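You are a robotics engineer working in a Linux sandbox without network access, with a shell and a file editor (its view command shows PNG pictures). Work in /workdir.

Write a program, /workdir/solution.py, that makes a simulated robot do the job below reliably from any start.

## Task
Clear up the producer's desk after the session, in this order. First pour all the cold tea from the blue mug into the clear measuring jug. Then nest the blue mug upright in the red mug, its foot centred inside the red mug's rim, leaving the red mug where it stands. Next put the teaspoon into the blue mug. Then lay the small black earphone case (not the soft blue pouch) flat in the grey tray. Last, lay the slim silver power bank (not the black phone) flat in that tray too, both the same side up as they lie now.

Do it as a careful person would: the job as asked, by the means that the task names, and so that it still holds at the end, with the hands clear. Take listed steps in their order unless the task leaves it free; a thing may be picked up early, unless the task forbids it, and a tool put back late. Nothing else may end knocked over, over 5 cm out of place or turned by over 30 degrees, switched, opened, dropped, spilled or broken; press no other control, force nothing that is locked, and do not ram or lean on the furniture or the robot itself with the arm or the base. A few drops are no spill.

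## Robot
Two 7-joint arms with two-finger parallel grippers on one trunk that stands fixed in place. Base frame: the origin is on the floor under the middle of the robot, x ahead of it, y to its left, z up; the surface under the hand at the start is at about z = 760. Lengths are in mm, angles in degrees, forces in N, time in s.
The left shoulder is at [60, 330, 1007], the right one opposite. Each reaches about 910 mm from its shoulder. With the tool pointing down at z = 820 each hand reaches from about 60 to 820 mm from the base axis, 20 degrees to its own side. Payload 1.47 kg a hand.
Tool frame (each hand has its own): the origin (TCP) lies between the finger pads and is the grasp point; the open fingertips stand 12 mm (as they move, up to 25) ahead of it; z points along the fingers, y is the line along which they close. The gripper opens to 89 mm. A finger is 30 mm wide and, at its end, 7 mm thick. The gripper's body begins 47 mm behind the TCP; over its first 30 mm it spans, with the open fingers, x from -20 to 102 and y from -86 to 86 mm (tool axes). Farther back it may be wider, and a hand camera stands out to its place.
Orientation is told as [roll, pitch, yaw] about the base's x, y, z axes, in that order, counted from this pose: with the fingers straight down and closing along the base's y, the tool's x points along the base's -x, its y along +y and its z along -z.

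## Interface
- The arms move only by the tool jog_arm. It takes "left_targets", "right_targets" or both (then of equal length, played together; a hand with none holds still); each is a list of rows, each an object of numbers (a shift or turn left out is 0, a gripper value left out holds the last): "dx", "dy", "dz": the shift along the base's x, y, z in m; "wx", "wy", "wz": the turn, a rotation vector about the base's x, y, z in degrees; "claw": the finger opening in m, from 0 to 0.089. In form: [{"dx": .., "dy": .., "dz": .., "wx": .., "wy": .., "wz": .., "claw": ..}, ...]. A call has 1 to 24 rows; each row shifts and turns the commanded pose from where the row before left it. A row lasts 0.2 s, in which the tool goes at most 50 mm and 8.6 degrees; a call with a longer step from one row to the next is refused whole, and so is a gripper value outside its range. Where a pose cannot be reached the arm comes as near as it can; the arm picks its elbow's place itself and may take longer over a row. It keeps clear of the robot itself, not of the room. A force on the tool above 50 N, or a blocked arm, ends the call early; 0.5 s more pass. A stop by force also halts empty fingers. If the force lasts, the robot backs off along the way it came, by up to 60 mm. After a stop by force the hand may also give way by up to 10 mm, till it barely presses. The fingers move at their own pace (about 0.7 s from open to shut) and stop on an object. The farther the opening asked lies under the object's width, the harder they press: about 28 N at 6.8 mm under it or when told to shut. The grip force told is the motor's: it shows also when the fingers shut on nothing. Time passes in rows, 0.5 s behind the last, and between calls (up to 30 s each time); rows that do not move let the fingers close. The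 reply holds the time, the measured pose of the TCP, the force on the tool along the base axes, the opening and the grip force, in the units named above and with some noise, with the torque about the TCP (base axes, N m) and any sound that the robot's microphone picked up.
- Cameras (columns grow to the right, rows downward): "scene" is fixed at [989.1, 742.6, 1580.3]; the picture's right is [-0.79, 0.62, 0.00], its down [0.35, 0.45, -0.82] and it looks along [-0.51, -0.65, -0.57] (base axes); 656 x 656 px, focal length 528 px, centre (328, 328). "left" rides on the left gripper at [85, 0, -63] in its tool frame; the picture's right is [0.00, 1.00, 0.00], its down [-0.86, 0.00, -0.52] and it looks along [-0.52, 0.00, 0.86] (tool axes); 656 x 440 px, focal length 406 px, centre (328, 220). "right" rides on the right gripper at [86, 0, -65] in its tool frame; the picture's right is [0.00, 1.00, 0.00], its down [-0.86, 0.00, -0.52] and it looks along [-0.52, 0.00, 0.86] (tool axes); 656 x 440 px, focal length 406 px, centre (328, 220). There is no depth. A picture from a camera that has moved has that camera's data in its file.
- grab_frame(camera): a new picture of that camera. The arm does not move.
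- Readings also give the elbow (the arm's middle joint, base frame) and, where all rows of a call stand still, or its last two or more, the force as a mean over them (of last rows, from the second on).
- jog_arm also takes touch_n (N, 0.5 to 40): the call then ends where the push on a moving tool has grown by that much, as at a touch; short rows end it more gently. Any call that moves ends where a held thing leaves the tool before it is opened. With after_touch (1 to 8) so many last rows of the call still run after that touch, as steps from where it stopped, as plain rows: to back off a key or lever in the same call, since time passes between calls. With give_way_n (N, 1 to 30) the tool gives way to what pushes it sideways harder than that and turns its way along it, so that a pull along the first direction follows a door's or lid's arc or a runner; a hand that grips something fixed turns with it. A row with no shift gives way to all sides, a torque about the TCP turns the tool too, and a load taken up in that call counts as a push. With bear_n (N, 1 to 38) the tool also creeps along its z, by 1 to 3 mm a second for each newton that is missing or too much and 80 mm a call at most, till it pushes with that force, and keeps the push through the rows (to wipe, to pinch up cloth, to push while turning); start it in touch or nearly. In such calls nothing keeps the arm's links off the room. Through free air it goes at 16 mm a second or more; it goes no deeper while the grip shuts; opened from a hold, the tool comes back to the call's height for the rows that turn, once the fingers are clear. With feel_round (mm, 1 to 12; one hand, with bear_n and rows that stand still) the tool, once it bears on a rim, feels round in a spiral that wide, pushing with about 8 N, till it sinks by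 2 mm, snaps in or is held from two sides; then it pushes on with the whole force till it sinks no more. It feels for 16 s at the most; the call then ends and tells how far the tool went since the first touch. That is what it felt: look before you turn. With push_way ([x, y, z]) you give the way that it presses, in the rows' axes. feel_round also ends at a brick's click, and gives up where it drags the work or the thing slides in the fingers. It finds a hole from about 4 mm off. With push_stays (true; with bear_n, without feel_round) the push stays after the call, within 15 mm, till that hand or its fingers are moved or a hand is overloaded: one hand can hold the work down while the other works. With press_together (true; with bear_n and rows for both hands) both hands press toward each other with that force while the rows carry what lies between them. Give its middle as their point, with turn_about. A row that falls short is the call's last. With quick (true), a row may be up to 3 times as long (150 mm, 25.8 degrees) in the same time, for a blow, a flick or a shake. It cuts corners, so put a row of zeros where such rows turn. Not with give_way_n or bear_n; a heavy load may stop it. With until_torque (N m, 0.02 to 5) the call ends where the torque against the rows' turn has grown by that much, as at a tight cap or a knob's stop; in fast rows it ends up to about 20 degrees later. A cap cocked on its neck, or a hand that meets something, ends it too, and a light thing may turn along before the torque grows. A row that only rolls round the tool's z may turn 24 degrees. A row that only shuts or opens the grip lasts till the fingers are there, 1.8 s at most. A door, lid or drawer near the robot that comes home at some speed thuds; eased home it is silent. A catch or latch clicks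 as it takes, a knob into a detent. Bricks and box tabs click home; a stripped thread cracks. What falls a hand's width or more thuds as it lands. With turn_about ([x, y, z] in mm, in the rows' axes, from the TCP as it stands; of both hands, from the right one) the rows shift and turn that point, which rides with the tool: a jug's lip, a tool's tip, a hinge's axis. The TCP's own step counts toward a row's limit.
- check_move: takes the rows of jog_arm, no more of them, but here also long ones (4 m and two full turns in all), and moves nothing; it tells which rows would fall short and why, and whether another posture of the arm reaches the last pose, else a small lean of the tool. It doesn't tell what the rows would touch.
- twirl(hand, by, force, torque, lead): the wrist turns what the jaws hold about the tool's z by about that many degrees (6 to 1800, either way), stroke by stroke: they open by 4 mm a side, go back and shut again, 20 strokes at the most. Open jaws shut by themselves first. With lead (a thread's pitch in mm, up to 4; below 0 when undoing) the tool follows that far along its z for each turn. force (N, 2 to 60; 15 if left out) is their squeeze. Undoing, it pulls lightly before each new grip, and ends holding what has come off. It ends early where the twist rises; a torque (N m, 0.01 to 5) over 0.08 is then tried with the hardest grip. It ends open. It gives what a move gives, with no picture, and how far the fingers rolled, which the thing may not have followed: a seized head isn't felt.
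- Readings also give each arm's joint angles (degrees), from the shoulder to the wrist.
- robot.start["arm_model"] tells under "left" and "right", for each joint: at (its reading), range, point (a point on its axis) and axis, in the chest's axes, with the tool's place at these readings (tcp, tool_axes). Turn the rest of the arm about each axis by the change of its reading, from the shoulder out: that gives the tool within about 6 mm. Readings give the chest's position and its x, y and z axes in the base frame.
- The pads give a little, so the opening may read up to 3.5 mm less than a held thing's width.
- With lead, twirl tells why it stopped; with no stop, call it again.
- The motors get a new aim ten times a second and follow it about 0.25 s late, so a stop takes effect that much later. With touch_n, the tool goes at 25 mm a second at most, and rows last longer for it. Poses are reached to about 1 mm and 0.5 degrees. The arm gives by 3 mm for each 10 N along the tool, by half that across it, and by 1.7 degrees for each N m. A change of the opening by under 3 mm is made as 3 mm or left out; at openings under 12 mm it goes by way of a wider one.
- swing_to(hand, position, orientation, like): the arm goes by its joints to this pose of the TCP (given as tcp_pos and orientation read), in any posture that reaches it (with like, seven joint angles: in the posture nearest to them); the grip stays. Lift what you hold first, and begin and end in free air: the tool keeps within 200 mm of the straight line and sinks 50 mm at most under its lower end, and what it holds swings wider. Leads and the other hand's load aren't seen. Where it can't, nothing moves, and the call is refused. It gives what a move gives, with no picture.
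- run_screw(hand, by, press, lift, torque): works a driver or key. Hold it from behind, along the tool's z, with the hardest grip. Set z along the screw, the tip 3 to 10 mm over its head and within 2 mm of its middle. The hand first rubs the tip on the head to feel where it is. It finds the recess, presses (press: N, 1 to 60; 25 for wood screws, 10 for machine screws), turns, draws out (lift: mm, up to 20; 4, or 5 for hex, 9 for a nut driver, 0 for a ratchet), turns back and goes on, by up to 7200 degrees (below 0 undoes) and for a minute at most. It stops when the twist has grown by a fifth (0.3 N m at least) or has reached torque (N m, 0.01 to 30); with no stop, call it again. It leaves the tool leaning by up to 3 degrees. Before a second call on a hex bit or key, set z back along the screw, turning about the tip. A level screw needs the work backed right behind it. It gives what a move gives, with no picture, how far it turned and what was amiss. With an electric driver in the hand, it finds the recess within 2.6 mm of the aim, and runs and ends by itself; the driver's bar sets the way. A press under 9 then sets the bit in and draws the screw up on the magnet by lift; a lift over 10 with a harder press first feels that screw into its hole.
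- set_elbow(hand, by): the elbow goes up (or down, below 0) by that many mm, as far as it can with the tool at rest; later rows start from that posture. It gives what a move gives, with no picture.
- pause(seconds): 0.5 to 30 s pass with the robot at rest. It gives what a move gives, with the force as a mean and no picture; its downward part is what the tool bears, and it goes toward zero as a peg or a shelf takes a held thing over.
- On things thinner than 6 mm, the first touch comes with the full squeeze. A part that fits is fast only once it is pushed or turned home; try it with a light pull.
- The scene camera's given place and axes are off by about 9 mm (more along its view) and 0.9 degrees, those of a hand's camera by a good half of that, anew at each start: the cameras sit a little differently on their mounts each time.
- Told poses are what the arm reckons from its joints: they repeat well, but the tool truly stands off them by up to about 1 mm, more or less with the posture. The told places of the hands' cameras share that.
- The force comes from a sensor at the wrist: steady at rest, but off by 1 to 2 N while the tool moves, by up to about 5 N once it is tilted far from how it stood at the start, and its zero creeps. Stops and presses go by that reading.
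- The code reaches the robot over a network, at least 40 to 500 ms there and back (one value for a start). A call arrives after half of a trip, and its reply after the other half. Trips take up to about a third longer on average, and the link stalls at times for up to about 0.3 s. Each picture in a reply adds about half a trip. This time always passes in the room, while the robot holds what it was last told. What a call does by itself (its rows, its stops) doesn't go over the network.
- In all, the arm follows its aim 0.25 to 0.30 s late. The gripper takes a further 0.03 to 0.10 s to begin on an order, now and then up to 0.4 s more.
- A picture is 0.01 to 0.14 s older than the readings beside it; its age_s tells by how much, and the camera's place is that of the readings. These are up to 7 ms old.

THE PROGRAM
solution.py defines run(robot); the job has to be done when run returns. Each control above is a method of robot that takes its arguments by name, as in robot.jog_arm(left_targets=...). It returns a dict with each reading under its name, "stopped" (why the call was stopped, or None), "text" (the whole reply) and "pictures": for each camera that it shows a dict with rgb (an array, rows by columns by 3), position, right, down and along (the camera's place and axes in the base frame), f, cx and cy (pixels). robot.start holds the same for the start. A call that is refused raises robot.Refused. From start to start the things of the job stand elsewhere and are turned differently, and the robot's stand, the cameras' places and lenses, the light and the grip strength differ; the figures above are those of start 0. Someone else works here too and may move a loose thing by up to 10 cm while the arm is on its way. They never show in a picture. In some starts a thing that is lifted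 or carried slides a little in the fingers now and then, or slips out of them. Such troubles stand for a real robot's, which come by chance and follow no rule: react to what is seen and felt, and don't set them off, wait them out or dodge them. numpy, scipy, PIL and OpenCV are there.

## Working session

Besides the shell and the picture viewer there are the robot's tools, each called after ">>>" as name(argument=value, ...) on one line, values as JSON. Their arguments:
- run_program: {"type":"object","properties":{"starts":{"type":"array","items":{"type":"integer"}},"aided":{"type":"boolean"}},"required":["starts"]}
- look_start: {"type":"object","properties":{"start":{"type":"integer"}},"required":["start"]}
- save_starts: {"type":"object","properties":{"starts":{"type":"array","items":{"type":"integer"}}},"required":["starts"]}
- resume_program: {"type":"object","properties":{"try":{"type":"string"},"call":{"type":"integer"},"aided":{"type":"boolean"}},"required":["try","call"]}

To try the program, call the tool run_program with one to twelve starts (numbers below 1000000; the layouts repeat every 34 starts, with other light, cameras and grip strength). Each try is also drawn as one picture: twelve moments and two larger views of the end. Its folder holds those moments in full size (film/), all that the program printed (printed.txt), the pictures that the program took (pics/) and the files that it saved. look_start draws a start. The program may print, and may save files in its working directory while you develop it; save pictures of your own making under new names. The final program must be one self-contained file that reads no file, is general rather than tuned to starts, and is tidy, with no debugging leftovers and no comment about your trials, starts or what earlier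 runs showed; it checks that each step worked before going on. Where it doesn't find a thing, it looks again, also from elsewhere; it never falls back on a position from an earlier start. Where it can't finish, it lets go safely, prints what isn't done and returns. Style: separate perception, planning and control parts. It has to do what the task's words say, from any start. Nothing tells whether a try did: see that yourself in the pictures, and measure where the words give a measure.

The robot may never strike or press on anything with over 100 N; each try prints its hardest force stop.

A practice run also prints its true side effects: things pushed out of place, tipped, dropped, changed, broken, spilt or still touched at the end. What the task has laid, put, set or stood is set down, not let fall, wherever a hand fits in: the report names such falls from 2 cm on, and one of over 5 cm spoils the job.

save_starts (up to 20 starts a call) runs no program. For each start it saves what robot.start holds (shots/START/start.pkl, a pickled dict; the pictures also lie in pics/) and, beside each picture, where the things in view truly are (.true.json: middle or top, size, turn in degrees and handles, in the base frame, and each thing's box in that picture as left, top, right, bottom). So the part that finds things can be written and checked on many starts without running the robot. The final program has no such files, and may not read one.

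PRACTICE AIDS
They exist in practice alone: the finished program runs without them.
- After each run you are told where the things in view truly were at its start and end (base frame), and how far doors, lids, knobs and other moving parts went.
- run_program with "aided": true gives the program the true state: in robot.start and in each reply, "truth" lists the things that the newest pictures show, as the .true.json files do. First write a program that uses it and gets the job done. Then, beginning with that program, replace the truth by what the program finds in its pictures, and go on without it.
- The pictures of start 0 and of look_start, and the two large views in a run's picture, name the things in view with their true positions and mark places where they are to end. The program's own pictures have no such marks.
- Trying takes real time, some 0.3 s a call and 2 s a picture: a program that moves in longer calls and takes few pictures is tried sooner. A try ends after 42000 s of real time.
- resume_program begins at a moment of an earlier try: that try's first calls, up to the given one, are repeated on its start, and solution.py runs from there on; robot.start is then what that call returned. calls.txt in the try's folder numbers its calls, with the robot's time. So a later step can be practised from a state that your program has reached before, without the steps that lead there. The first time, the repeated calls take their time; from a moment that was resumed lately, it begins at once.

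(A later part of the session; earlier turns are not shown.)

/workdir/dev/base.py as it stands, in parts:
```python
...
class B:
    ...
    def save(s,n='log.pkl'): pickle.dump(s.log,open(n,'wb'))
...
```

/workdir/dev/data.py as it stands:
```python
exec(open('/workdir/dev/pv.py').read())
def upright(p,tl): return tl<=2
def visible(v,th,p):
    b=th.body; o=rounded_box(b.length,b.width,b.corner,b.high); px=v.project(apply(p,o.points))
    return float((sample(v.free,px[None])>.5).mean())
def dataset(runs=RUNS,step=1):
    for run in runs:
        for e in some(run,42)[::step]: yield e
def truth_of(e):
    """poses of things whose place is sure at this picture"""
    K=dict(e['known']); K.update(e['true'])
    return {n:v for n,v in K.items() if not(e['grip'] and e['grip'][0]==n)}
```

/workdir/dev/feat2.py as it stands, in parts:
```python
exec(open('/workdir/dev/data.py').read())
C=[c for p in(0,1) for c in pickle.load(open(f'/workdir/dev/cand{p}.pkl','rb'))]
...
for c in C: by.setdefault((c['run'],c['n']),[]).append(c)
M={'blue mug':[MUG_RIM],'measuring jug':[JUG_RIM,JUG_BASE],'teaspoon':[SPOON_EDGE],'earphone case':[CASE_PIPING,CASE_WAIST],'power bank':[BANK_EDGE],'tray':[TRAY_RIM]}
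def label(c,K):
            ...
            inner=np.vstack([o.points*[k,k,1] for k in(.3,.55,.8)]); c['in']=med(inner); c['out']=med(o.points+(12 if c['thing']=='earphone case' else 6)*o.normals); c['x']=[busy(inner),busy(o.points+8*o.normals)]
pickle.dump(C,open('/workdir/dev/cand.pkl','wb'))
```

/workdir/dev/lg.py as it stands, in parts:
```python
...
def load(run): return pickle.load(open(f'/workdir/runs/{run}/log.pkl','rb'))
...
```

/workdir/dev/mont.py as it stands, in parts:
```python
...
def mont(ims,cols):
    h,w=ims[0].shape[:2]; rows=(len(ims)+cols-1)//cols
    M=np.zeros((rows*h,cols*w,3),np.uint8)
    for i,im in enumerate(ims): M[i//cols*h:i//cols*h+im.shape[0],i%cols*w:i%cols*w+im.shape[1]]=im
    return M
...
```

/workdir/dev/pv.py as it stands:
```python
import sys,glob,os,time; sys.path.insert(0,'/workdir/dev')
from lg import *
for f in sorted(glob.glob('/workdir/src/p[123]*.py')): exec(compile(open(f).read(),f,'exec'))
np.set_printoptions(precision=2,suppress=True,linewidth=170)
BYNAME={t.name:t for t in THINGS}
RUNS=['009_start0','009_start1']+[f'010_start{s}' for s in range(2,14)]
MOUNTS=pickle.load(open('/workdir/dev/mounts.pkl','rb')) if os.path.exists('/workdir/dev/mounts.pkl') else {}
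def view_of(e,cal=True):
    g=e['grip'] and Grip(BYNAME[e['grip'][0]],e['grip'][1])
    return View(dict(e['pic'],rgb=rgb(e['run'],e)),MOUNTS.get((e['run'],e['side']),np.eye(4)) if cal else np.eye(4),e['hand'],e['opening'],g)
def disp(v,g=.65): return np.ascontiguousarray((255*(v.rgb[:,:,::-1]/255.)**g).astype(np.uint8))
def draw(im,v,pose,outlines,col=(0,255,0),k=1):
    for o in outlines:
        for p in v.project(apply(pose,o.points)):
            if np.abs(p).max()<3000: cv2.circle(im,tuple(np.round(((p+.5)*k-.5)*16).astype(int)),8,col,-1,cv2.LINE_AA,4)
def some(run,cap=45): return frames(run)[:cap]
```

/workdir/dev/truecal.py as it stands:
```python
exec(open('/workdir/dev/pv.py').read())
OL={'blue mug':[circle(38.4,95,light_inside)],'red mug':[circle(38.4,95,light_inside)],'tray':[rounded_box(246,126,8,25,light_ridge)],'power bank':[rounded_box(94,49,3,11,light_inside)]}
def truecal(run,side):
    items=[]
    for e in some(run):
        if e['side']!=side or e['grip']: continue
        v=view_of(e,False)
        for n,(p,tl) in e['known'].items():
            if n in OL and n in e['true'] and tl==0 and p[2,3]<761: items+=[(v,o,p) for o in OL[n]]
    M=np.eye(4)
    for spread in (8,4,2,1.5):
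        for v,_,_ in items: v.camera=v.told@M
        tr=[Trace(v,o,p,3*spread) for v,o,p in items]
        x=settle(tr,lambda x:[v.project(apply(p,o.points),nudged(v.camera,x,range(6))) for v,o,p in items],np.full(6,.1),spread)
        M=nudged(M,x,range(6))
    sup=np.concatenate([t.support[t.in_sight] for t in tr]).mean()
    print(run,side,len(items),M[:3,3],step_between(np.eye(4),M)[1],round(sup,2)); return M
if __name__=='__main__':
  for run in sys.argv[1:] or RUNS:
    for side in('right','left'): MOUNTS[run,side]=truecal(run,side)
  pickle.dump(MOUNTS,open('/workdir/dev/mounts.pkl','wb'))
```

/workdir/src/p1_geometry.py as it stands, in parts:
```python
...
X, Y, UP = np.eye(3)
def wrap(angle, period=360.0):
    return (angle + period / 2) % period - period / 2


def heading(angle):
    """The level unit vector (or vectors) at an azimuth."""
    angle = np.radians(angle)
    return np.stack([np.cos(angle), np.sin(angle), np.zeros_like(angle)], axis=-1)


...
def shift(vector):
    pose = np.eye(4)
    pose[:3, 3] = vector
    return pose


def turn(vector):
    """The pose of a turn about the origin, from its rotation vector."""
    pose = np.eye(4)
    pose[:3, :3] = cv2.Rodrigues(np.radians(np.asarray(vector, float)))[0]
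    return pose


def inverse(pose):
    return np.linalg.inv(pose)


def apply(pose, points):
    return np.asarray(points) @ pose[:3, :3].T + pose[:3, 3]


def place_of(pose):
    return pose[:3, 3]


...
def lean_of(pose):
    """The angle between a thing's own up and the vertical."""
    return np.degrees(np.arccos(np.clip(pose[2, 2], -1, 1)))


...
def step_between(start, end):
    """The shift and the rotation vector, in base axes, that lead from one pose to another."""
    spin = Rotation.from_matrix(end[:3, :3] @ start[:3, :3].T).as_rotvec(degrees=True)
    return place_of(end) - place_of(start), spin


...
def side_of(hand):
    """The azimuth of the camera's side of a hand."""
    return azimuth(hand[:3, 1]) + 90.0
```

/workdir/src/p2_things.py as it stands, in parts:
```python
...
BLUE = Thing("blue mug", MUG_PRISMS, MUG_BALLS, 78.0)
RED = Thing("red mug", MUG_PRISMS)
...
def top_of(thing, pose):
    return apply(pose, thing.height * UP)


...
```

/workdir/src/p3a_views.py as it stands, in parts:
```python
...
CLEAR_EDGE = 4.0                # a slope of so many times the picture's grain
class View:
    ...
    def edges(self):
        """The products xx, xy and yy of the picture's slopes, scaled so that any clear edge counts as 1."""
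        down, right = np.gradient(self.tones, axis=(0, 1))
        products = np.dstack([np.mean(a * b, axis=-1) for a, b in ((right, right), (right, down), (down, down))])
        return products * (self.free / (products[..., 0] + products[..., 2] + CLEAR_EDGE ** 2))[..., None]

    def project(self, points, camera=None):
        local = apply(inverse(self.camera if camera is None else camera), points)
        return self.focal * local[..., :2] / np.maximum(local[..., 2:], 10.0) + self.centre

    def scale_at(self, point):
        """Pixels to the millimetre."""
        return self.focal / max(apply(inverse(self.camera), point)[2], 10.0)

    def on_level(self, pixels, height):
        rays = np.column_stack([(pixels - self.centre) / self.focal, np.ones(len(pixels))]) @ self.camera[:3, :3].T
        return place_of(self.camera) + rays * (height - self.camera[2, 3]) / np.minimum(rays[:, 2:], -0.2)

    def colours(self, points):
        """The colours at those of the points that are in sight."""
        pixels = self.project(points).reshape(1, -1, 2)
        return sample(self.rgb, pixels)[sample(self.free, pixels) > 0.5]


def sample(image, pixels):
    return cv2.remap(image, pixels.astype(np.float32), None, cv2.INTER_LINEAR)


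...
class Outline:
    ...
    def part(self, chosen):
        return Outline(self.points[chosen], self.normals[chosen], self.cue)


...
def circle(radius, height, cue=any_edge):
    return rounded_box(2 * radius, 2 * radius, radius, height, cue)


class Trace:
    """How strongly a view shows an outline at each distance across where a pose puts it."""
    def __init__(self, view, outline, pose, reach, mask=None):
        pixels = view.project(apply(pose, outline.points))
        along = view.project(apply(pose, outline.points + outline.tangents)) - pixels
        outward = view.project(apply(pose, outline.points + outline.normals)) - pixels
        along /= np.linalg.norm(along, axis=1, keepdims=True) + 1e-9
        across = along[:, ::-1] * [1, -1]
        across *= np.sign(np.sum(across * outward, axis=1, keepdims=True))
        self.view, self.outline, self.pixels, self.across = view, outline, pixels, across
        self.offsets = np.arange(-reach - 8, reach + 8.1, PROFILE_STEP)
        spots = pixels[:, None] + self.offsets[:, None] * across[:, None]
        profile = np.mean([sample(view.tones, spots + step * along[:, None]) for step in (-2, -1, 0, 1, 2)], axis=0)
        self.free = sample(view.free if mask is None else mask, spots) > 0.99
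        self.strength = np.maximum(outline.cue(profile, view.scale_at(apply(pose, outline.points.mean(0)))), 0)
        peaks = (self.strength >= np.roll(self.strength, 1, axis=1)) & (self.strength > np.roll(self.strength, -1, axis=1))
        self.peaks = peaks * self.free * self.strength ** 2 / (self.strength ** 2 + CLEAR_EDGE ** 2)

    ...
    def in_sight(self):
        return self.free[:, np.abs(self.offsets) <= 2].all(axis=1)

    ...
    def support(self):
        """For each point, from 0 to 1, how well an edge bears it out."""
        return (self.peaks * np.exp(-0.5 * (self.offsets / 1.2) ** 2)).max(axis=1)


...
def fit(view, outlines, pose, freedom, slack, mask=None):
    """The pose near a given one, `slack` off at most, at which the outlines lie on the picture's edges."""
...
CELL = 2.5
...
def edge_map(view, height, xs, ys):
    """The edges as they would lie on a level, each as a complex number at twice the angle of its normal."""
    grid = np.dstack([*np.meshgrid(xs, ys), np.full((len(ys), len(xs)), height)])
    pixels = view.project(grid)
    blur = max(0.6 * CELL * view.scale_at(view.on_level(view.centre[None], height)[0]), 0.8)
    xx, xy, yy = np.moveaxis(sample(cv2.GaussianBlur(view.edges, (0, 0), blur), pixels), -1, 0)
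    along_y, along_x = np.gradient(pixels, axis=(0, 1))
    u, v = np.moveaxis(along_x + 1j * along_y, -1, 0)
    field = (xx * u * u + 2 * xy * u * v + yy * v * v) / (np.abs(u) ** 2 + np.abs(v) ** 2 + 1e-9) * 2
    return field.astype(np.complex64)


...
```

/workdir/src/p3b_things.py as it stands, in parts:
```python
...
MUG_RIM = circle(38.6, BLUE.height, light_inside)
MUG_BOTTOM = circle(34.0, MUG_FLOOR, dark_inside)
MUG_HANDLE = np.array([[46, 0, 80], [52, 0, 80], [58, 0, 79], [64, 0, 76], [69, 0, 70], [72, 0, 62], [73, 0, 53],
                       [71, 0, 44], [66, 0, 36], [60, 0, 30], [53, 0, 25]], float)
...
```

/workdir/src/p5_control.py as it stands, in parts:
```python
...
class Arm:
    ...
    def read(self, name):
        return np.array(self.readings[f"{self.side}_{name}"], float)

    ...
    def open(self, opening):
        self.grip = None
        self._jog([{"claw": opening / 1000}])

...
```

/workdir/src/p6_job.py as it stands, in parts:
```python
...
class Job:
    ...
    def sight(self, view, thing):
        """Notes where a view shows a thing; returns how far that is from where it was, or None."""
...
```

View /workdir/dev/v.png

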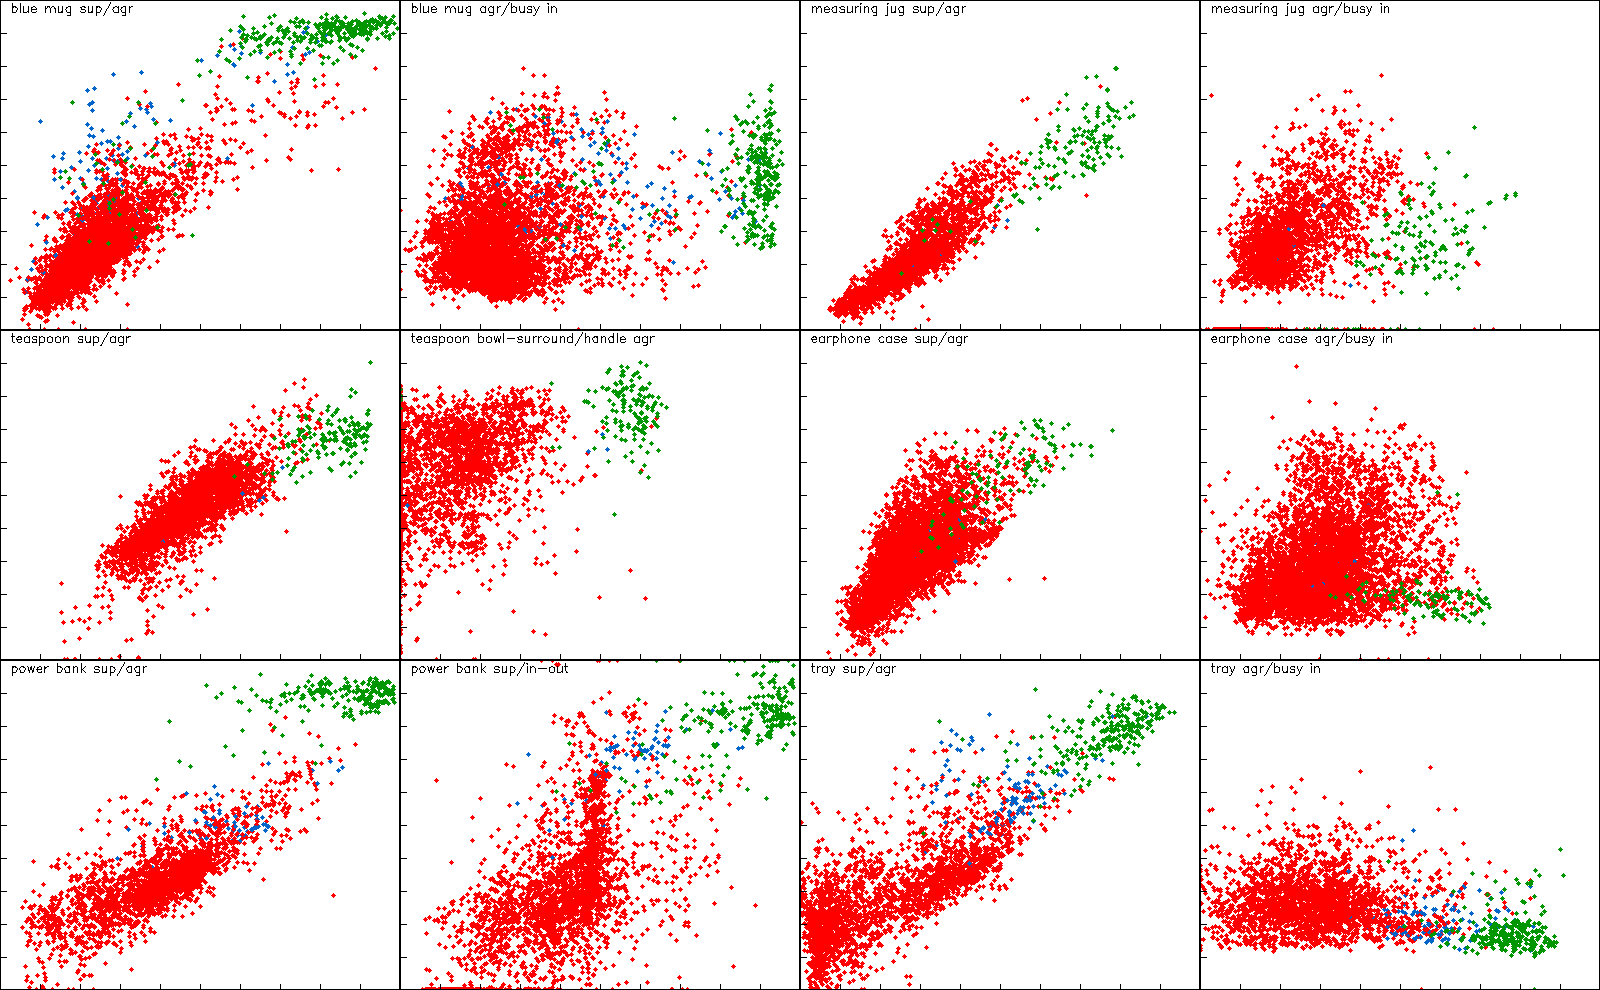

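```bash
cd /workdir && cat > dev/t.py <<'E'
exec(open('/workdir/dev/data.py').read())
C=pickle.load(open('dev/cand.pkl','rb'))
FR={(e['run'],e['n']):e for e in dataset()}
M={'blue mug':[MUG_RIM],'measuring jug':[JUG_RIM,JUG_BASE],'teaspoon':[SPOON_EDGE],'earphone case':[CASE_PIPING,CASE_WAIST],'power bank':[BANK_EDGE],'tray':[TRAY_RIM]}
def tile(c,txt,size=170,r=75):
    v=view_of(FR[c['run'],c['n']]); p=c['pose']; ol=M[c['thing']]; ctr=apply(p,np.mean([o.points.mean(0) for o in ol],0)); q=v.project(ctr); k=size/2/r/v.scale_at(ctr)
    A=np.array([[k,0,size/2-k*q[0]],[0,k,size/2-k*q[1]]]); im=cv2.warpAffine(disp(v),A,(size,size),flags=cv2.INTER_CUBIC)
    for o in ol:
        for u in v.project(apply(p,o.points[::3])): cv2.circle(im,tuple(np.round(A@[*u,1]).astype(int)),0,(0,255,0),-1)
    cv2.putText(im,f"{c['run'][9:]}:{c['n']} {txt}",(2,10),0,.35,(0,255,255)); return im
good=lambda c:c['lab'][0]<6 and (c['lab'][1]<8 or c['thing']=='measuring jug')
if __name__=='__main__':
  ims=[]
  for n,sc,ok,r in(('earphone case',lambda c:np.mean(c['agr']),lambda c:c['x'][0]<.18 and min(c['seen'])>.75,75),('measuring jug',lambda c:np.mean(c['agr']),lambda c:c['seen'][0]>.6 and c['seen'][1]>.3,150)):
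    cs=[c for c in C if c['thing']==n and ok(c)]
    ims+=[tile(c,'%.2f %.2f'%(sc(c),np.mean(c['sup'])),r=r) for c in sorted([c for c in cs if c['lab'][0]>25],key=lambda c:-sc(c))[:20 if r<100 else 10]]
    bestof={}
    for c in cs:
        if c['lab'][0]<10 and sc(c)>sc(bestof.get((c['run'],c['n']),dict(agr=[-1]))): bestof[c['run'],c['n']]=c
    ims+=[tile(c,'T %.2f %.2f d%.0f'%(sc(c),np.mean(c['sup']),c['lab'][0]),r=r) for c in sorted(bestof.values(),key=sc)[:10]]
  cv2.imwrite('dev/v.png',mont(ims,10))
E
cp dev/t.py dev/tiles.py; python dev/t.py
```

```text
(no output)
```

View /workdir/dev/v.png

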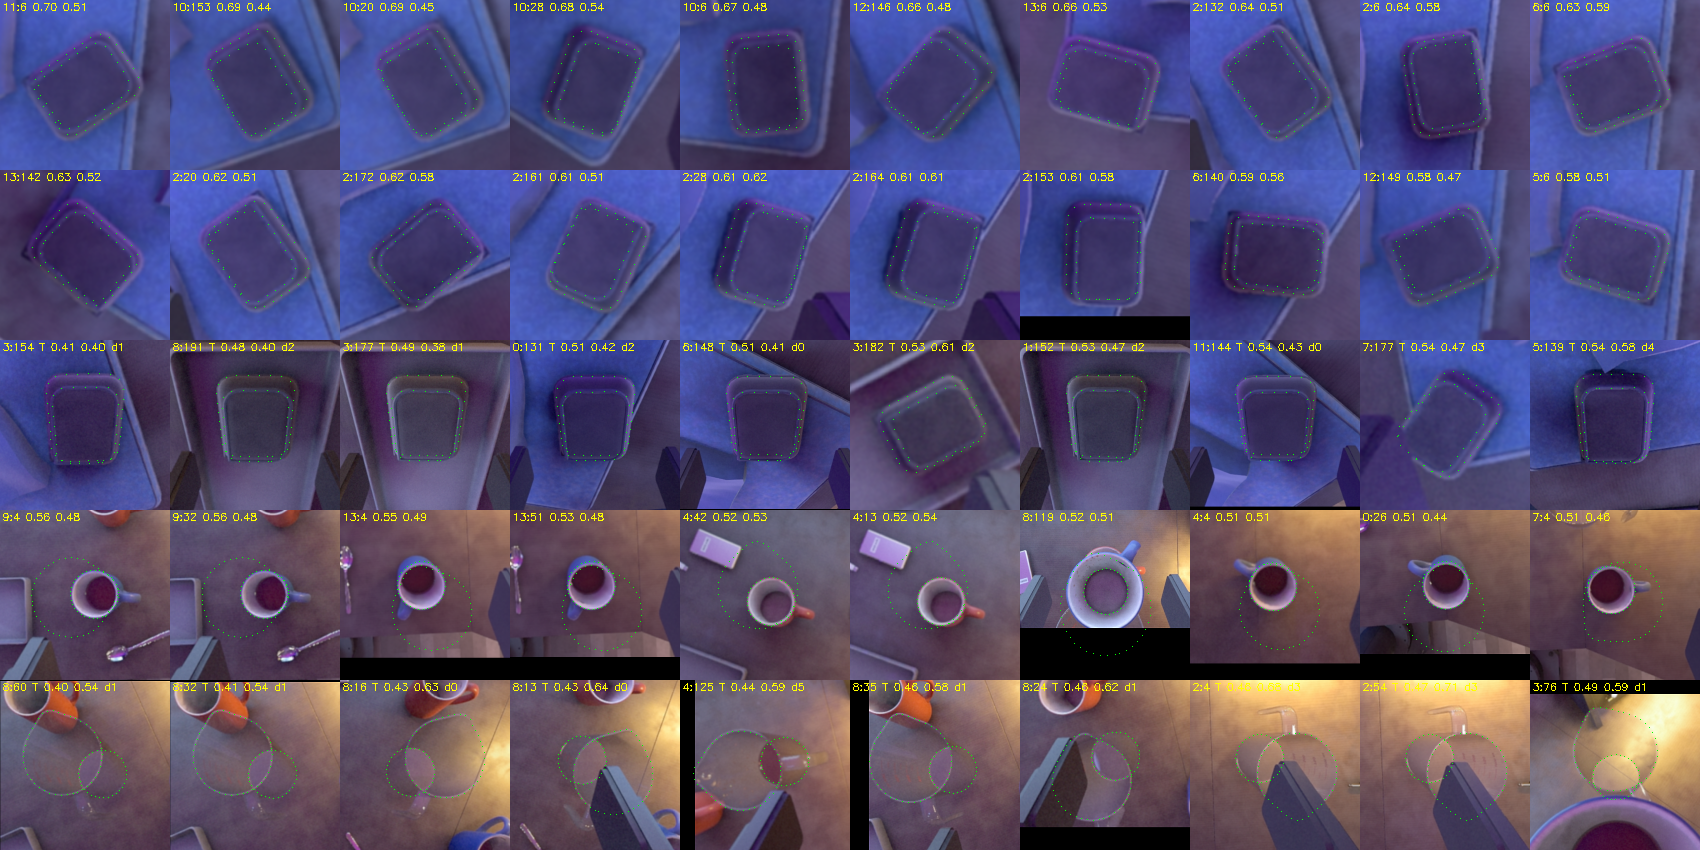

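```bash
cd /workdir && python - <<'E'
s=open('/workdir/src/p3a_views.py').read()
s=s.replace('''        return sample(self.rgb, pixels)[sample(self.free, pixels) > 0.5]
''','''        return sample(self.rgb, pixels)[sample(self.free, pixels) > 0.99]

    def roughness(self, points):
        """From 0 to 1, how full of edges the picture is at those of the points that are in sight."""
        pixels = self.project(points).reshape(1, -1, 2)
        values = sample(self.edges, pixels)[sample(self.free, pixels) > 0.99]
        return values[:, ::2].sum() / max(len(values), 1)

    def agreement(self, pixels, across):
        """From -1 to 1, how well the edges at the pixels run square to the directions `across`."""
        xx, xy, yy = np.moveaxis(sample(self.edges, pixels), -1, 0)
        u, v = np.moveaxis(across, -1, 0)
        return (u * u - v * v) * (xx - yy) + 4 * u * v * xy

    def beside(self, points, hull):
        """Which points are seen beside the body that the hull's points span."""
        corners = self.project(hull).astype(np.float32)
        corners = cv2.convexHull(corners)[:, 0]
        sides, reach = np.roll(corners, -1, axis=0) - corners, self.project(points)[..., None, :] - corners
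        return np.any(sides[:, 0] * reach[..., 1] < sides[:, 1] * reach[..., 0], axis=-1)
''')
s=s.replace('''        return products * (self.free / (products[..., 0] + products[..., 2] + CLEAR_EDGE ** 2))[..., None]''','''        scale = self.past_hand / (products[..., 0] + products[..., 2] + CLEAR_EDGE ** 2)
        return cv2.GaussianBlur(products * scale[..., None], (0, 0), 1.2)''')
s=s.replace('''    blur = max(0.6 * CELL * view.scale_at(view.on_level(view.centre[None], height)[0]), 0.8)
    xx, xy, yy = np.moveaxis(sample(cv2.GaussianBlur(view.edges, (0, 0), blur), pixels), -1, 0)''','''    blur = 0.5 * CELL * view.scale_at(view.on_level(view.centre[None], height)[0])
    xx, xy, yy = np.moveaxis(sample(cv2.GaussianBlur(view.edges * view.free[..., None], (0, 0), blur), pixels), -1, 0)''')
s=s.replace('''        self.strength = np.maximum(outline.cue(profile, view.scale_at(apply(pose, outline.points.mean(0)))), 0)
''','''        self.scale = view.scale_at(apply(pose, outline.points.mean(0)))
        self.strength = np.maximum(outline.cue(profile, self.scale), 0)
''')
s=s.replace('''        """For each point, from 0 to 1, how well an edge bears it out."""
        return (self.peaks * np.exp(-0.5 * (self.offsets / 1.2) ** 2)).max(axis=1)
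''','''        """For each point, up to 1, how well an edge of the right kind and direction bears it out."""
        near = self.peaks * np.exp(-0.5 * (self.offsets / max(1.2, 0.7 * self.scale)) ** 2)
        return (near.max(axis=1) + self.view.agreement(self.pixels[None], self.across)[0]) / 2
''')
open('/workdir/src/p3a_views.py','w').write(s)
E
cat >> src/p3b_things.py <<'E'
SPOON_BOWL = np.array([[46, 0, 8]]) + np.vstack([heading(np.arange(0, 360, 15)) * [22 * k, 13 * k, 0] for k in (0.5, 0.9)])


def inside(outline):
    return np.vstack([outline.points * [share, share, 1] for share in (0.3, 0.55, 0.8)])


def around(outline, distance):
    return outline.points + distance * outline.normals


def log_colour(view, points):
    colours = view.colours(points)
    return np.log(np.median(colours, axis=0) + 8) if len(colours) else np.full(3, np.nan)


def glaze(thing, tones):
    """How much of a mug's own colour there is in logarithmic colours."""
    return tones @ ([-1.0, 0.0, 1.0] if thing is BLUE else [1.0, -0.6, -0.4])


def handle_contrast(view, thing, pose):
    """For each of the yaws, how far a handle there would stand out from its background in the mug's colour."""
    yaws = np.arange(0, 360, 3)
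    handles = np.array([apply(pose @ turn(yaw * UP), MUG_HANDLE + side * Y) for yaw in yaws for side in (-13, -2, 2, 13)])
    pixels = view.project(handles)
    tints = glaze(thing, np.log(sample(view.rgb, pixels) + 8)).reshape(len(yaws), 4, -1)
    shown = (view.beside(handles, apply(pose, thing.hull)) & (sample(view.free, pixels) > 0.99)).reshape(tints.shape)
    contrast = np.minimum(tints[:, 1] - tints[:, 0], tints[:, 2] - tints[:, 3]).clip(-0.5, 0.5)
    counted = shown.all(axis=1)
    return yaws, gaussian_filter1d((contrast * counted).sum(axis=1) / (counted.sum(axis=1) + 3), 1.0, mode="wrap")
E
sed -i "s/^OL=.*/OL={'blue mug':[circle(38.9,95,light_inside)],'red mug':[circle(38.9,95,light_inside)],'tray':[TRAY_RIM],'power bank':[BANK_EDGE]}/; s/and tl==0 and p\[2,3\]<761: items/and tl==0 and p[2,3]<761 and not(n=='red mug' and ('nest' in e['stack'] or e['n']>100)): items/" dev/truecal.py && python dev/truecal.py >/dev/null && cat > dev/t.py <<'E'
exec(open('/workdir/dev/data.py').read())
R=[]
for e in dataset():
    K=truth_of(e); v=None
    for t in(BLUE,RED):
        if t.name not in K or K[t.name][1]>3: continue
        if t is RED and 'blue mug' in K and K['blue mug'][0][2,3]>800: continue
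        v=v or view_of(e); p=K[t.name][0]
        if visible(v,t,p)<.5: continue
        p=fit(v,[MUG_RIM],p,(0,1),4); o=RED if t is BLUE else BLUE
        y,c=handle_contrast(v,t,p); _,c2=handle_contrast(v,o,p)
        rim=log_colour(v,apply(p,circle(36.5,95).points)); w=circle(39,0); to=place_of(v.camera)-place_of(p); face=apply(p@shift(-place_of(p)*0),w.normals)-place_of(p)
        W=np.vstack([apply(p,w.points+z*UP) for z in(20,35,50,65,80,90)]); W=W[v.beside(W,apply(p,circle(41,95).points))&(np.tile(face@to,6)>39)]
        wall=log_colour(v,W) if len(W)>8 else rim*np.nan
        edge=log_colour(v,apply(p,circle(39.5,94).points))
        hv=(sample(v.free,v.project(apply(p,MUG_HANDLE))[None])>.99).mean()
        R.append([t is BLUE,wrap(y[c.argmax()]),c.max(),c2.max(),glaze(BLUE,wall-rim),glaze(RED,wall-rim),glaze(BLUE,edge-rim),glaze(RED,edge-rim),hv,v.scale_at(place_of(p)),int(e['run'][9:]),e['n']])
R=np.array(R,float); np.save('dev/R.npy',R)
for b in(1,0):
    Q=R[R[:,0]==b]; print('blue' if b else 'red',len(Q)); print(np.nanpercentile(Q[:,1:8],[0,2,10,50,90,98,100],axis=0).T)
    print(Q[(np.abs(Q[:,1])>9)|(Q[:,2]<Q[:,3]+.05)][:,1:][:40])
E
python dev/t.py
```

```text
blue 158
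[[-162.   -134.58   -3.9     0.      3.    115.74  159.  ]
 [   0.      0.      0.02    0.28    0.34    0.35    0.36]
 [  -0.     -0.      0.      0.01    0.05    0.13    0.22]
 [   0.1     0.12    0.3     0.83    1.08    1.33    1.43]
 [  -0.87   -0.86   -0.76   -0.52   -0.18    0.      0.  ]
 [  -0.28   -0.03    0.09    0.35    0.51    0.73    0.87]
 [  -0.51   -0.44   -0.32   -0.2    -0.05    0.      0.18]]
[[ 117.      0.      0.01     nan     nan    0.09   -0.12    0.18    1.77    0.     34.  ]
 [ -84.      0.02    0.01     nan     nan    0.28   -0.17    0.18    1.68    1.     35.  ]
 [-162.      0.      0.       nan     nan    0.74   -0.44    0.27    1.63    1.     78.  ]
 [  99.      0.02    0.01     nan     nan    0.47   -0.3     0.      1.38    1.    106.  ]
 [ -33.      0.03    0.05     nan     nan    0.42   -0.26    0.09    1.26    1.    121.  ]
 [ 159.      0.      0.01    0.25   -0.29    0.24   -0.16    1.      0.78    2.     32.  ]
 [   3.      0.      0.      0.28   -0.31    0.25   -0.17    1.      0.78    2.     57.  ]
 [ 105.      0.02    0.02     nan     nan    0.87   -0.51    0.36    1.73    2.     65.  ]
 [ 135.      0.02    0.01     nan     nan    0.37   -0.21    0.18    1.79    3.     65.  ]
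 [ 108.      0.06    0.01     nan     nan    0.42   -0.26    0.36    1.69    3.    107.  ]
 [  -3.      0.08    0.05    0.1     0.      0.28   -0.2     1.      0.96    3.    111.  ]
 [ -96.      0.01    0.02     nan     nan    0.39   -0.31    0.27    1.4     3.    132.  ]
 [ 117.      0.04    0.       nan     nan   -0.28    0.18    0.27    1.74    4.     50.  ]
 [ -42.      0.01    0.       nan     nan   -0.04    0.      0.09    1.78    5.     46.  ]
 [  96.      0.03    0.01     nan     nan    0.41   -0.24    0.09    1.7     5.     85.  ]
 [-135.      0.01    0.02     nan     nan    0.47   -0.39    0.      1.41    5.    112.  ]
 [ -72.      0.      0.       nan     nan    0.73   -0.42    0.36    1.7     6.     50.  ]
 [  -3.      0.07    0.08    0.14    0.      0.5    -0.27    1.      0.93    6.     94.  ]
 [-105.      0.05    0.       nan     nan    0.32   -0.21    0.36    1.73    7.     47.  ]
 [  -3.      0.03    0.      1.43   -0.87    0.57   -0.36    1.      0.91    9.     23.  ]
 [-108.      0.01    0.       nan     nan    0.19   -0.06    0.18    1.72    9.     40.  ]
 [-156.      0.      0.       nan     nan    0.28   -0.14    0.36    1.64    9.     77.  ]
 [-135.      0.01    0.       nan     nan    0.28   -0.18    0.36    1.35    9.    105.  ]
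 [  -6.      0.03    0.      1.2    -0.82    0.11   -0.05    0.64    0.77   10.     16.  ]
 [-132.      0.      0.05    0.42   -0.19    0.46   -0.18    0.18    0.94   11.     91.  ]
 [  54.      0.02    0.01     nan     nan   -0.03   -0.01    0.      1.73   12.     43.  ]
 [ -84.      0.01    0.01     nan     nan   -0.02   -0.01    0.      1.73   12.     60.  ]
 [  90.      0.02    0.       nan     nan    0.36   -0.27    0.18    1.4    13.     56.  ]
 [  93.      0.01    0.       nan     nan    0.15   -0.12    0.      1.73   13.     59.  ]
 [-120.      0.      0.01     nan     nan    0.45   -0.28    0.      1.66   13.     97.  ]
 [   0.      0.11    0.09    0.65   -0.35    0.1    -0.07    1.      0.94   13.    175.  ]]
red 101
[[-171.   -123.     -3.      0.      3.    132.    159.  ]
 [   0.      0.      0.01    0.18    0.28    0.32    0.34]
 [  -0.     -0.      0.      0.01    0.04    0.1     0.12]
 [  -1.57   -1.52   -1.28   -0.98   -0.47   -0.31   -0.24]
 [   0.38    0.42    0.58    0.86    1.05    1.13    1.18]
 [  -0.86   -0.67   -0.47   -0.26   -0.14   -0.11   -0.08]
 [   0.09    0.11    0.15    0.25    0.45    0.56    0.72]]
[[-120.      0.01    0.       nan     nan   -0.43    0.4     0.      1.4     0.     64.  ]
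 [ 108.      0.02    0.01     nan     nan   -0.39    0.37    0.      1.35    1.     65.  ]
 [   0.      0.      0.     -0.92    0.9    -0.29    0.3     0.09    1.19    2.     90.  ]
 [-123.      0.01    0.       nan     nan   -0.23    0.25    0.      1.37    2.     94.  ]
 [  30.      0.02    0.     -1.57    1.18   -0.49    0.45    0.36    0.79    3.     32.  ]
 [ 132.      0.01    0.01   -1.55    1.14   -0.51    0.45    0.36    0.79    3.     57.  ]
 [ 159.      0.02    0.     -0.44    0.38   -0.11    0.11    0.      0.97    4.     61.  ]
 [   0.      0.01    0.       nan     nan   -0.34    0.3     0.82    1.31    4.     80.  ]
 [   0.      0.      0.     -0.47    0.61   -0.35    0.26    0.73    0.9     5.     29.  ]
 [-126.      0.      0.     -1.19    1.01   -0.31    0.29    0.73    1.17    6.     74.  ]
 [ -93.      0.01    0.       nan     nan   -0.28    0.28    0.      1.35    6.     78.  ]
 [  99.      0.02    0.01     nan     nan   -0.37    0.34    1.      1.34    8.     98.  ]
 [ 135.      0.01    0.02     nan     nan   -0.38    0.34    0.73    1.36    9.     66.  ]
 [   3.      0.03    0.01   -1.04    0.92   -0.33    0.3     1.      1.16   10.     91.  ]
 [ -66.      0.02    0.       nan     nan   -0.31    0.28    0.      1.35   10.     95.  ]
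 [   0.      0.05    0.     -0.33    0.45   -0.21    0.21    1.      0.77   11.      9.  ]
 [-171.      0.01    0.       nan     nan   -0.38    0.35    0.      1.36   12.     88.  ]
 [   3.      0.08    0.05   -0.48    0.62   -0.28    0.31    1.      0.78   13.      9.  ]
 [ -75.      0.01    0.     -1.16    0.88   -0.34    0.29    0.18    0.77   13.     24.  ]
 [  69.      0.      0.     -1.12    0.87   -0.31    0.28    0.27    0.77   13.     48.  ]]
```

```bash
cd /workdir && cat >> src/p3b_things.py <<'E'


def mug_tint(view, pose):
    """How much bluer than its white lining a mug is outside, on its wall or else on the edge of its rim."""
    ring = circle(39.0, 0.0)
    facing = ring.points[ring.normals @ apply(inverse(pose), place_of(view.camera)) > 39]
    wall = apply(pose, np.vstack([facing + z * UP for z in range(15, 95, 15)]))
    wall = wall[view.beside(wall, apply(pose, around(MUG_RIM, 2.5)))] if len(wall) else wall
    outside = wall if len(wall) > 8 and len(view.colours(wall)) > 8 else apply(pose, around(MUG_RIM, 0.5 / view.scale_at(
        top_of(BLUE, pose))))
    return glaze(BLUE, log_colour(view, outside) - log_colour(view, apply(pose, around(MUG_RIM, -2))))


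def evidence(view, outlines, pose, mask=None):
    """For each outline, the share that is in sight and its support; and how firmly they fix the place."""
    traces = [Trace(view, outline, pose, 3, mask) for outline in outlines]
    normals = np.vstack([trace.outline.normals[:, :2] * np.sqrt(trace.support.clip(0) * trace.in_sight)[:, None]
                         for trace in traces])
    return (np.array([trace.in_sight.mean() for trace in traces]),
            np.array([(trace.support * trace.in_sight).sum() / (trace.in_sight.sum() + 1) for trace in traces]),
            np.linalg.eigvalsh(normals.T @ normals)[0])


def mug_with_axis(view, pose, mask):
    """An empty mug's pose with its lean, from its rim and the edge of its floor; None if that is not seen."""
    leans = np.array(list(product(np.arange(-27, 27.1, 1.5), repeat=2)))
    swings = Rotation.from_rotvec(np.column_stack([leans, 0 * leans[:, 0]]), degrees=True).as_matrix()
    rim = pose @ shift(BLUE.height * UP)
    sides = []
    for distance in (-2.5, 2.5):
        points = apply(rim, (around(MUG_BOTTOM, distance)[::2] - BLUE.height * UP) @ swings.transpose(0, 2, 1))
        sides.append(sample(view.tones[..., 1], view.project(points)))
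    shown = (sample(mask, view.project(points)) > 0.99) & ~view.beside(points, apply(pose, around(MUG_RIM, -4)))
    best = (np.tanh((sides[1] - sides[0]) / 15) * shown).sum(axis=1).argmax()
    pose = rim @ turn([*leans[best], 0]) @ shift(-BLUE.height * UP)
    for slack in (4, 2):
        floor = MUG_BOTTOM.part(~view.beside(apply(pose, MUG_BOTTOM.points), apply(pose, around(MUG_RIM, -5))))
        if len(floor.points) < 0.45 * len(MUG_BOTTOM.points):
            return None
        pose = fit(view, [MUG_RIM, floor], pose, range(5), slack, mask)
    return pose if evidence(view, [MUG_RIM, floor], pose, mask)[1].min() > 0.35 else None
E
cat > dev/t.py <<'E'
exec(open('/workdir/dev/data.py').read())
ims=[]
for e in dataset():
    if not(e['grip'] and e['grip'][0]=='blue mug') and not('nest' in e['stack']): continue
    v=view_of(e); tr=[t for t in e['r']['truth'] if t['name']=='mug' and 'centre' in t]
    if 'blue mug' not in e['true']: continue
    p,tl=e['true']['blue mug']; t=max(tr,key=lambda t:t['centre'][2])
    p0=e['hand']@e['grip'][1] if e['grip'] else e['world']['blue mug']
    t0=time.time(); fits=[fit(v,[MUG_RIM],p0@shift(-d*UP),(0,1,2),7,v.past_hand) for d in(-6,0,8,16)]
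    ev=[evidence(v,[MUG_RIM],f,v.past_hand) for f in fits]; i=np.argmax([x[1][0] for x in ev]); q=fits[i]
    a=mug_with_axis(v,q,v.past_hand) if 'pour' not in e['stack'] else None
    r=q if a is None else a; v.free=v.past_hand
    col=log_colour(v,apply(r,inside(MUG_BOTTOM)))-log_colour(v,apply(r,around(MUG_RIM,-3)))
    s=f"{e['run'][9:]:>2} {e['n']} {e['stack'][-2][:4]} {'H' if e['grip'] else '-'} rim {ev[i][0][0]:.2f} {ev[i][1][0]:.2f} col {col}"
    if a is not None:
        c=apply(a,[19,0,47.4]); d=step_between(p0,a); print(s,'lean %.1f/%d'%(lean_of(a),tl),'dc',(c-t['centre']).round(1),'rot',(e['hand'][:3,:3].T@d[1]).round(1),evidence(v,[MUG_RIM,MUG_BOTTOM],a,v.past_hand)[1])
    else: print(s,'none',(apply(q,[19,0,47.4])-t['centre']).round(1),tl)
E
python dev/t.py
```

```text
 0 45 pour H rim 0.30 0.85 col [-0.84 -1.73 -1.4 ] none [-0.6  0.4  0.3] 0
 0 60 nest H rim 0.31 0.91 col [-0.85 -1.13 -0.95] lean 1.6/3 dc [0.9 0.7 1.6] rot [-0.2  1.6 -0.1] [0.88 0.81]
 0 64 nest H rim 0.31 0.88 col [-0.8  -0.94 -0.81] lean 1.3/2 dc [1.1 1.3 0.7] rot [-0.1  1.6 -0.1] [0.86 0.79]
 0 77 nest - rim 0.70 0.89 col [-0.92 -1.2  -1.05] lean 3.1/4 dc [0.6 0.9 0.7] rot [0.1 2.9 0.1] [0.89 0.79]
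 1 46 pour H rim 0.33 0.89 col [-0.9  -1.76 -1.43] none [-1.3 -0.4  0.9] 0
 1 61 nest H rim 0.34 0.89 col [-0.75 -1.03 -0.82] lean 0.8/0 dc [ 0.4 -1.3  3. ] rot [ 0.1 -0.8  0.1] [0.88 0.81]
 1 65 nest H rim 0.35 0.87 col [-0.73 -1.06 -0.84] lean 0.9/0 dc [-0.4 -1.1  2. ] rot [ 0.1 -0.7  0.1] [0.86 0.76]
 1 78 nest - rim 0.89 0.91 col [-1.02 -1.38 -1.16] lean 0.6/0 dc [-0.3 -0.8  2.6] rot [-0.1 -0.6 -0.1] [0.9  0.83]
 2 75 pour H rim 0.33 0.85 col [-0.91 -1.63 -1.39] none [0.4 0.5 0.2] 1
 2 90 nest H rim 0.34 0.88 col [-0.81 -1.09 -0.92] lean 5.7/7 dc [0.2 0.5 2.5] rot [0.3 5.7 0.2] [0.87 0.77]
 2 94 nest H rim 0.34 0.88 col [-0.81 -1.06 -0.92] lean 5.8/7 dc [0.3 1.3 2.7] rot [0.3 5.7 0.2] [0.86 0.7 ]
 2 108 nest - rim 0.75 0.47 col [-0.95 -1.23 -1.29] lean 1.9/16 dc [-10.2  -1.4   2.1] rot [ 1.5 -0.2  1.3] [0.61 0.36]
 3 76 pour H rim 0.30 0.83 col [-0.9  -1.86 -1.39] none [0.8 1.2 5.5] 1
 3 91 nest H rim 0.34 0.84 col [-0.79 -1.09 -0.9 ] lean 0.5/2 dc [-0.2  0.1  2.6] rot [-0.2  0.3 -0.2] [0.85 0.79]
 3 95 nest H rim 0.33 0.88 col [-0.79 -1.08 -0.91] lean 0.5/2 dc [-0.4 -0.   3. ] rot [-0.2  0.3 -0.2] [0.82 0.77]
 3 107 nest - rim 0.78 0.87 col [-0.91 -1.19 -1.13] lean 0.7/2 dc [0.1 0.6 3.1] rot [-0.2  0.8 -0.2] [0.86 0.8 ]
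 4 61 pour H rim 0.30 0.79 col [-1.09 -1.88 -1.63] none [-3.   0.4  0.8] 4
 4 76 nest H rim 0.29 0.86 col [-0.9  -1.12 -0.99] lean 5.1/6 dc [ 0.1 -2.9  2.7] rot [0.1 5.2 0. ] [0.85 0.67]
 4 80 nest H rim 0.29 0.86 col [-0.87 -1.1  -0.97] lean 5.1/6 dc [ 0.1 -2.4  2.2] rot [0.1 5.2 0.1] [0.83 0.67]
 4 93 nest - rim 0.88 0.22 col [-0.37  0.19  0.53] none [3.9 4.2 2.6] 23
 5 55 pour H rim 0.29 0.80 col [-0.79 -1.91 -1.57] none [ 0.  -2.4  2.4] 0
 5 70 nest H rim 0.31 0.91 col [-0.77 -0.98 -0.85] lean 0.5/0 dc [ 0.3 -1.   2.8] rot [ 0.3 -0.3  0.2] [0.9  0.84]
 5 74 nest H rim 0.31 0.89 col [-0.76 -0.93 -0.81] lean 0.5/0 dc [ 0.4 -1.8  2.7] rot [ 0.3 -0.3  0.2] [0.88 0.82]
 5 85 nest - rim 0.74 0.89 col [-0.79 -0.98 -0.86] lean 1.0/2 dc [-0.2 -1.5  2.6] rot [-0.5  0.6 -0.4] [0.89 0.86]
 6 59 pour H rim 0.33 0.84 col [-0.84 -1.78 -1.49] none [-0.5  0.1  1.6] 0
 6 74 nest H rim 0.33 0.86 col [-0.85 -0.95 -0.91] lean 1.6/3 dc [1.2 1.  1.9] rot [-0.3  1.5 -0.2] [0.85 0.79]
 6 78 nest H rim 0.33 0.87 col [-0.79 -0.88 -0.85] lean 1.7/3 dc [0.7 0.2 1.6] rot [-0.3  1.5 -0.2] [0.86 0.8 ]
 6 90 nest - rim 0.85 0.89 col [-0.91 -1.14 -1.09] lean 1.5/3 dc [ 0.9 -0.4  2.4] rot [-0.3  1.7 -0.2] [0.88 0.86]
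 7 56 pour H rim 0.31 0.83 col [-0.95 -1.68 -1.52] none [-0.2  2.9  4.4] 0
 7 71 nest H rim 0.33 0.89 col [-0.78 -1.09 -0.9 ] lean 4.7/6 dc [-1.6  0.9  2.2] rot [0.3 4.6 0.3] [0.89 0.82]
 7 75 nest H rim 0.33 0.88 col [-0.76 -1.06 -0.86] lean 4.6/6 dc [-1.4  1.   2.7] rot [0.3 4.6 0.3] [0.87 0.83]
 7 88 nest - rim 0.80 0.88 col [-0.98 -1.42 -1.21] lean 5.5/7 dc [-0.6 -0.   2.9] rot [1.4 5.2 1.2] [0.87 0.84]
 8 79 pour H rim 0.36 0.74 col [-1.01 -1.72 -1.55] none [ 2.9  2.5 -2.6] 1
 8 94 nest H rim 0.34 0.84 col [-0.75 -1.04 -0.85] lean 1.1/0 dc [1.8 0.1 0.9] rot [-0.5 -1.  -0.4] [0.79 0.79]
 8 98 nest H rim 0.34 0.84 col [-0.7  -1.01 -0.75] lean 4.6/4 dc [ 1.5 -0.8  1.3] rot [ 0.2 -4.3  0.2] [0.84 0.77]
 8 119 nest - rim 0.82 0.88 col [-0.75 -1.14 -0.89] lean 8.4/8 dc [ 1.1 -0.5  1.2] rot [-0.  -8.5 -0. ] [0.88 0.83]
 9 49 pour H rim 0.33 0.82 col [-0.85 -1.79 -1.37] none [ 0.7  1.2 -2.2] 0
 9 62 nest H rim 0.33 0.88 col [-0.75 -0.89 -0.82] lean 0.7/0 dc [-0.6  0.1  1.3] rot [-0.1 -0.3 -0. ] [0.87 0.8 ]
 9 66 nest H rim 0.33 0.79 col [-0.69 -0.84 -0.76] lean 0.2/1 dc [-0.   0.2  2.1] rot [-0.2 -0.3 -0.2] [0.8  0.77]
 9 77 nest - rim 0.78 0.87 col [-0.85 -1.29 -1.01] lean 0.6/1 dc [0.2 0.8 2. ] rot [-0.5 -0.2 -0.4] [0.86 0.82]
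10 76 pour H rim 0.31 0.85 col [-0.9  -1.83 -1.54] none [0.5 0.4 4.6] 0
10 91 nest H rim 0.33 0.87 col [-0.81 -0.91 -0.89] lean 4.0/5 dc [1.1 1.1 2. ] rot [-0.3  4.  -0.3] [0.87 0.81]
10 95 nest H rim 0.34 0.87 col [-0.8  -1.03 -0.89] lean 3.9/5 dc [0.6 0.5 1.7] rot [-0.4  3.9 -0.3] [0.88 0.83]
10 107 nest - rim 0.72 0.84 col [-0.94 -1.2  -1.08] lean 8.0/9 dc [0.3 0.6 2.6] rot [-1.   8.  -0.9] [0.85 0.63]
11 56 pour H rim 0.33 0.85 col [-0.85 -1.75 -1.37] none [1.8 0.3 3.8] 1
11 71 nest H rim 0.38 0.87 col [-0.71 -0.93 -0.8 ] lean 2.6/2 dc [ 2.9 -0.2  2.2] rot [ 0.1 -2.6  0.1] [0.86 0.87]
11 75 nest H rim 0.38 0.86 col [-0.72 -0.93 -0.79] lean 2.6/2 dc [ 2.7 -0.1  1.6] rot [ 0.1 -2.6  0.1] [0.83 0.86]
11 86 nest - rim 0.90 0.89 col [-0.88 -1.35 -1.12] lean 2.7/2 dc [2.5 0.9 2.3] rot [ 0.1 -2.6  0.2] [0.89 0.86]
12 69 pour H rim 0.29 0.79 col [-0.92 -1.84 -1.5 ] none [-1.9 -0.8  2.8] 2
12 84 nest H rim 0.30 0.86 col [-0.81 -0.89 -0.86] lean 0.5/1 dc [-0.1  1.   3.1] rot [0.2 0.5 0.2] [0.85 0.74]
12 88 nest H rim 0.29 0.85 col [-0.79 -0.82 -0.81] lean 0.9/2 dc [0.4 1.  3.6] rot [0.2 0.5 0.2] [0.85 0.75]
12 99 nest - rim 0.69 0.84 col [-0.91 -1.05 -1.06] lean 3.6/5 dc [-0.6  0.9  3. ] rot [0.2 3.7 0.2] [0.83 0.77]
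13 68 pour H rim 0.36 0.88 col [-0.6  -1.67 -1.1 ] none [ 0.6 -2.2 -0.4] 1
13 81 nest H rim 0.36 0.88 col [-0.64 -1.04 -0.76] lean 0.7/1 dc [ 0.8 -1.2  2.4] rot [ 0.6 -0.1  0.7] [0.87 0.9 ]
13 85 nest H rim 0.36 0.87 col [-0.63 -0.93 -0.72] lean 1.1/1 dc [ 0.2 -1.4  2.6] rot [0.6 0.  0.7] [0.85 0.91]
13 97 nest - rim 0.70 0.90 col [-0.81 -1.32 -0.98] lean 1.6/2 dc [-0.1 -0.3  2.2] rot [1.  0.3 1.1] [0.89 0.91]
```

```bash
cd /workdir && cat > dev/t.py <<'E'
exec(open('/workdir/dev/data.py').read())
D=[]
for e in dataset():
    if 'nest' not in e['stack'] or 'blue mug' not in e['true'] or e['true']['blue mug'][1]>10: continue
    v=view_of(e); t=max([t for t in e['r']['truth'] if t['name']=='mug' and 'centre' in t],key=lambda t:t['centre'][2])
    p0=e['hand']@e['grip'][1] if e['grip'] else e['world']['blue mug']
    fits=[fit(v,[MUG_RIM],p0@shift(-d*UP),(0,1,2),7,v.past_hand) for d in(-6,0,8,16)]
    q=max(fits,key=lambda f:evidence(v,[MUG_RIM],f,v.past_hand)[1][0]); a=mug_with_axis(v,q,v.past_hand)
    D.append((e,v,t,a))
for rr,rf,zf in[(38.6,34,7),(39,34,7),(39.3,34,7),(39,34.5,7),(39.3,34.5,7),(39,35,7),(39.3,35,7),(39.3,34.5,9),(39.6,35,7)]:
    o=[circle(rr,95,light_inside),circle(rf,zf,dark_inside)]; R=[]
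    for e,v,t,a in D:
        a=fit(v,o,a,range(5),3,v.past_hand); a=fit(v,o,a,range(5),2,v.past_hand); s=side_of(e['hand']); dc=apply(a,[19,0,47.4])-t['centre']
        fw=a[:3,2]@heading(s)
        R.append([bool(e['grip']),(lean_of(a)-t['tilt'])*np.sign(fw) if t['tilt']>1 and lean_of(a)>1 else np.nan,dc@heading(s),dc@heading(s+90),dc[2],*evidence(v,o,a,v.past_hand)[1]])
    R=np.array(R); print(rr,rf,zf,'held',np.nanmean(R[R[:,0]==1,1:],0),np.nanstd(R[R[:,0]==1,1:5],0),'free',np.nanmean(R[R[:,0]==0,1:],0))
E
python dev/t.py
```

```text
38.6 34 7 held [ 1.09  0.41 -0.25  2.17  0.86  0.8 ] [0.3  1.03 1.07 0.65] free [ 0.9   0.32 -0.    2.26  0.87  0.82]
39 34 7 held [ 0.83  0.18 -0.28  2.02  0.86  0.8 ] [0.28 1.03 1.08 0.62] free [ 1.08 -0.01 -0.    0.79  0.87  0.81]
39.3 34 7 held [ 0.64  0.01 -0.29  1.88  0.86  0.8 ] [0.28 1.02 1.09 0.6 ] free [ 1.16 -0.14  0.01 -0.16  0.87  0.8 ]
39 34.5 7 held [ 1.33  0.34 -0.34 -0.45  0.83  0.8 ] [0.24 1.07 1.2  0.79] free [ 0.8   0.13 -0.01  0.2   0.87  0.78]
39.3 34.5 7 held [ 1.14  0.19 -0.26 -0.39  0.84  0.79] [0.26 1.05 1.1  0.77] free [ 0.78 -0.01 -0.02 -0.74  0.87  0.81]
39 35 7 held [ 1.82  0.51 -0.46 -3.02  0.81  0.8 ] [0.18 1.13 1.17 0.8 ] free [ 0.75  0.08 -0.02 -0.37  0.85  0.66]
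39.3 35 7 held [ 1.56  0.34 -0.5  -3.02  0.82  0.8 ] [0.26 1.12 1.2  0.76] free [ 0.72 -0.05 -0.03 -1.44  0.85  0.7 ]
39.3 34.5 9 held [ 1.38  0.42 -0.47 -2.59  0.82  0.8 ] [0.29 1.08 1.2  0.71] free [ 0.61  0.08 -0.02 -1.15  0.86  0.75]
39.6 35 7 held [ 1.45  0.17 -0.43 -2.94  0.82  0.8 ] [0.29 1.11 1.23 0.8 ] free [ 0.7  -0.18 -0.04 -2.46  0.86  0.75]
```

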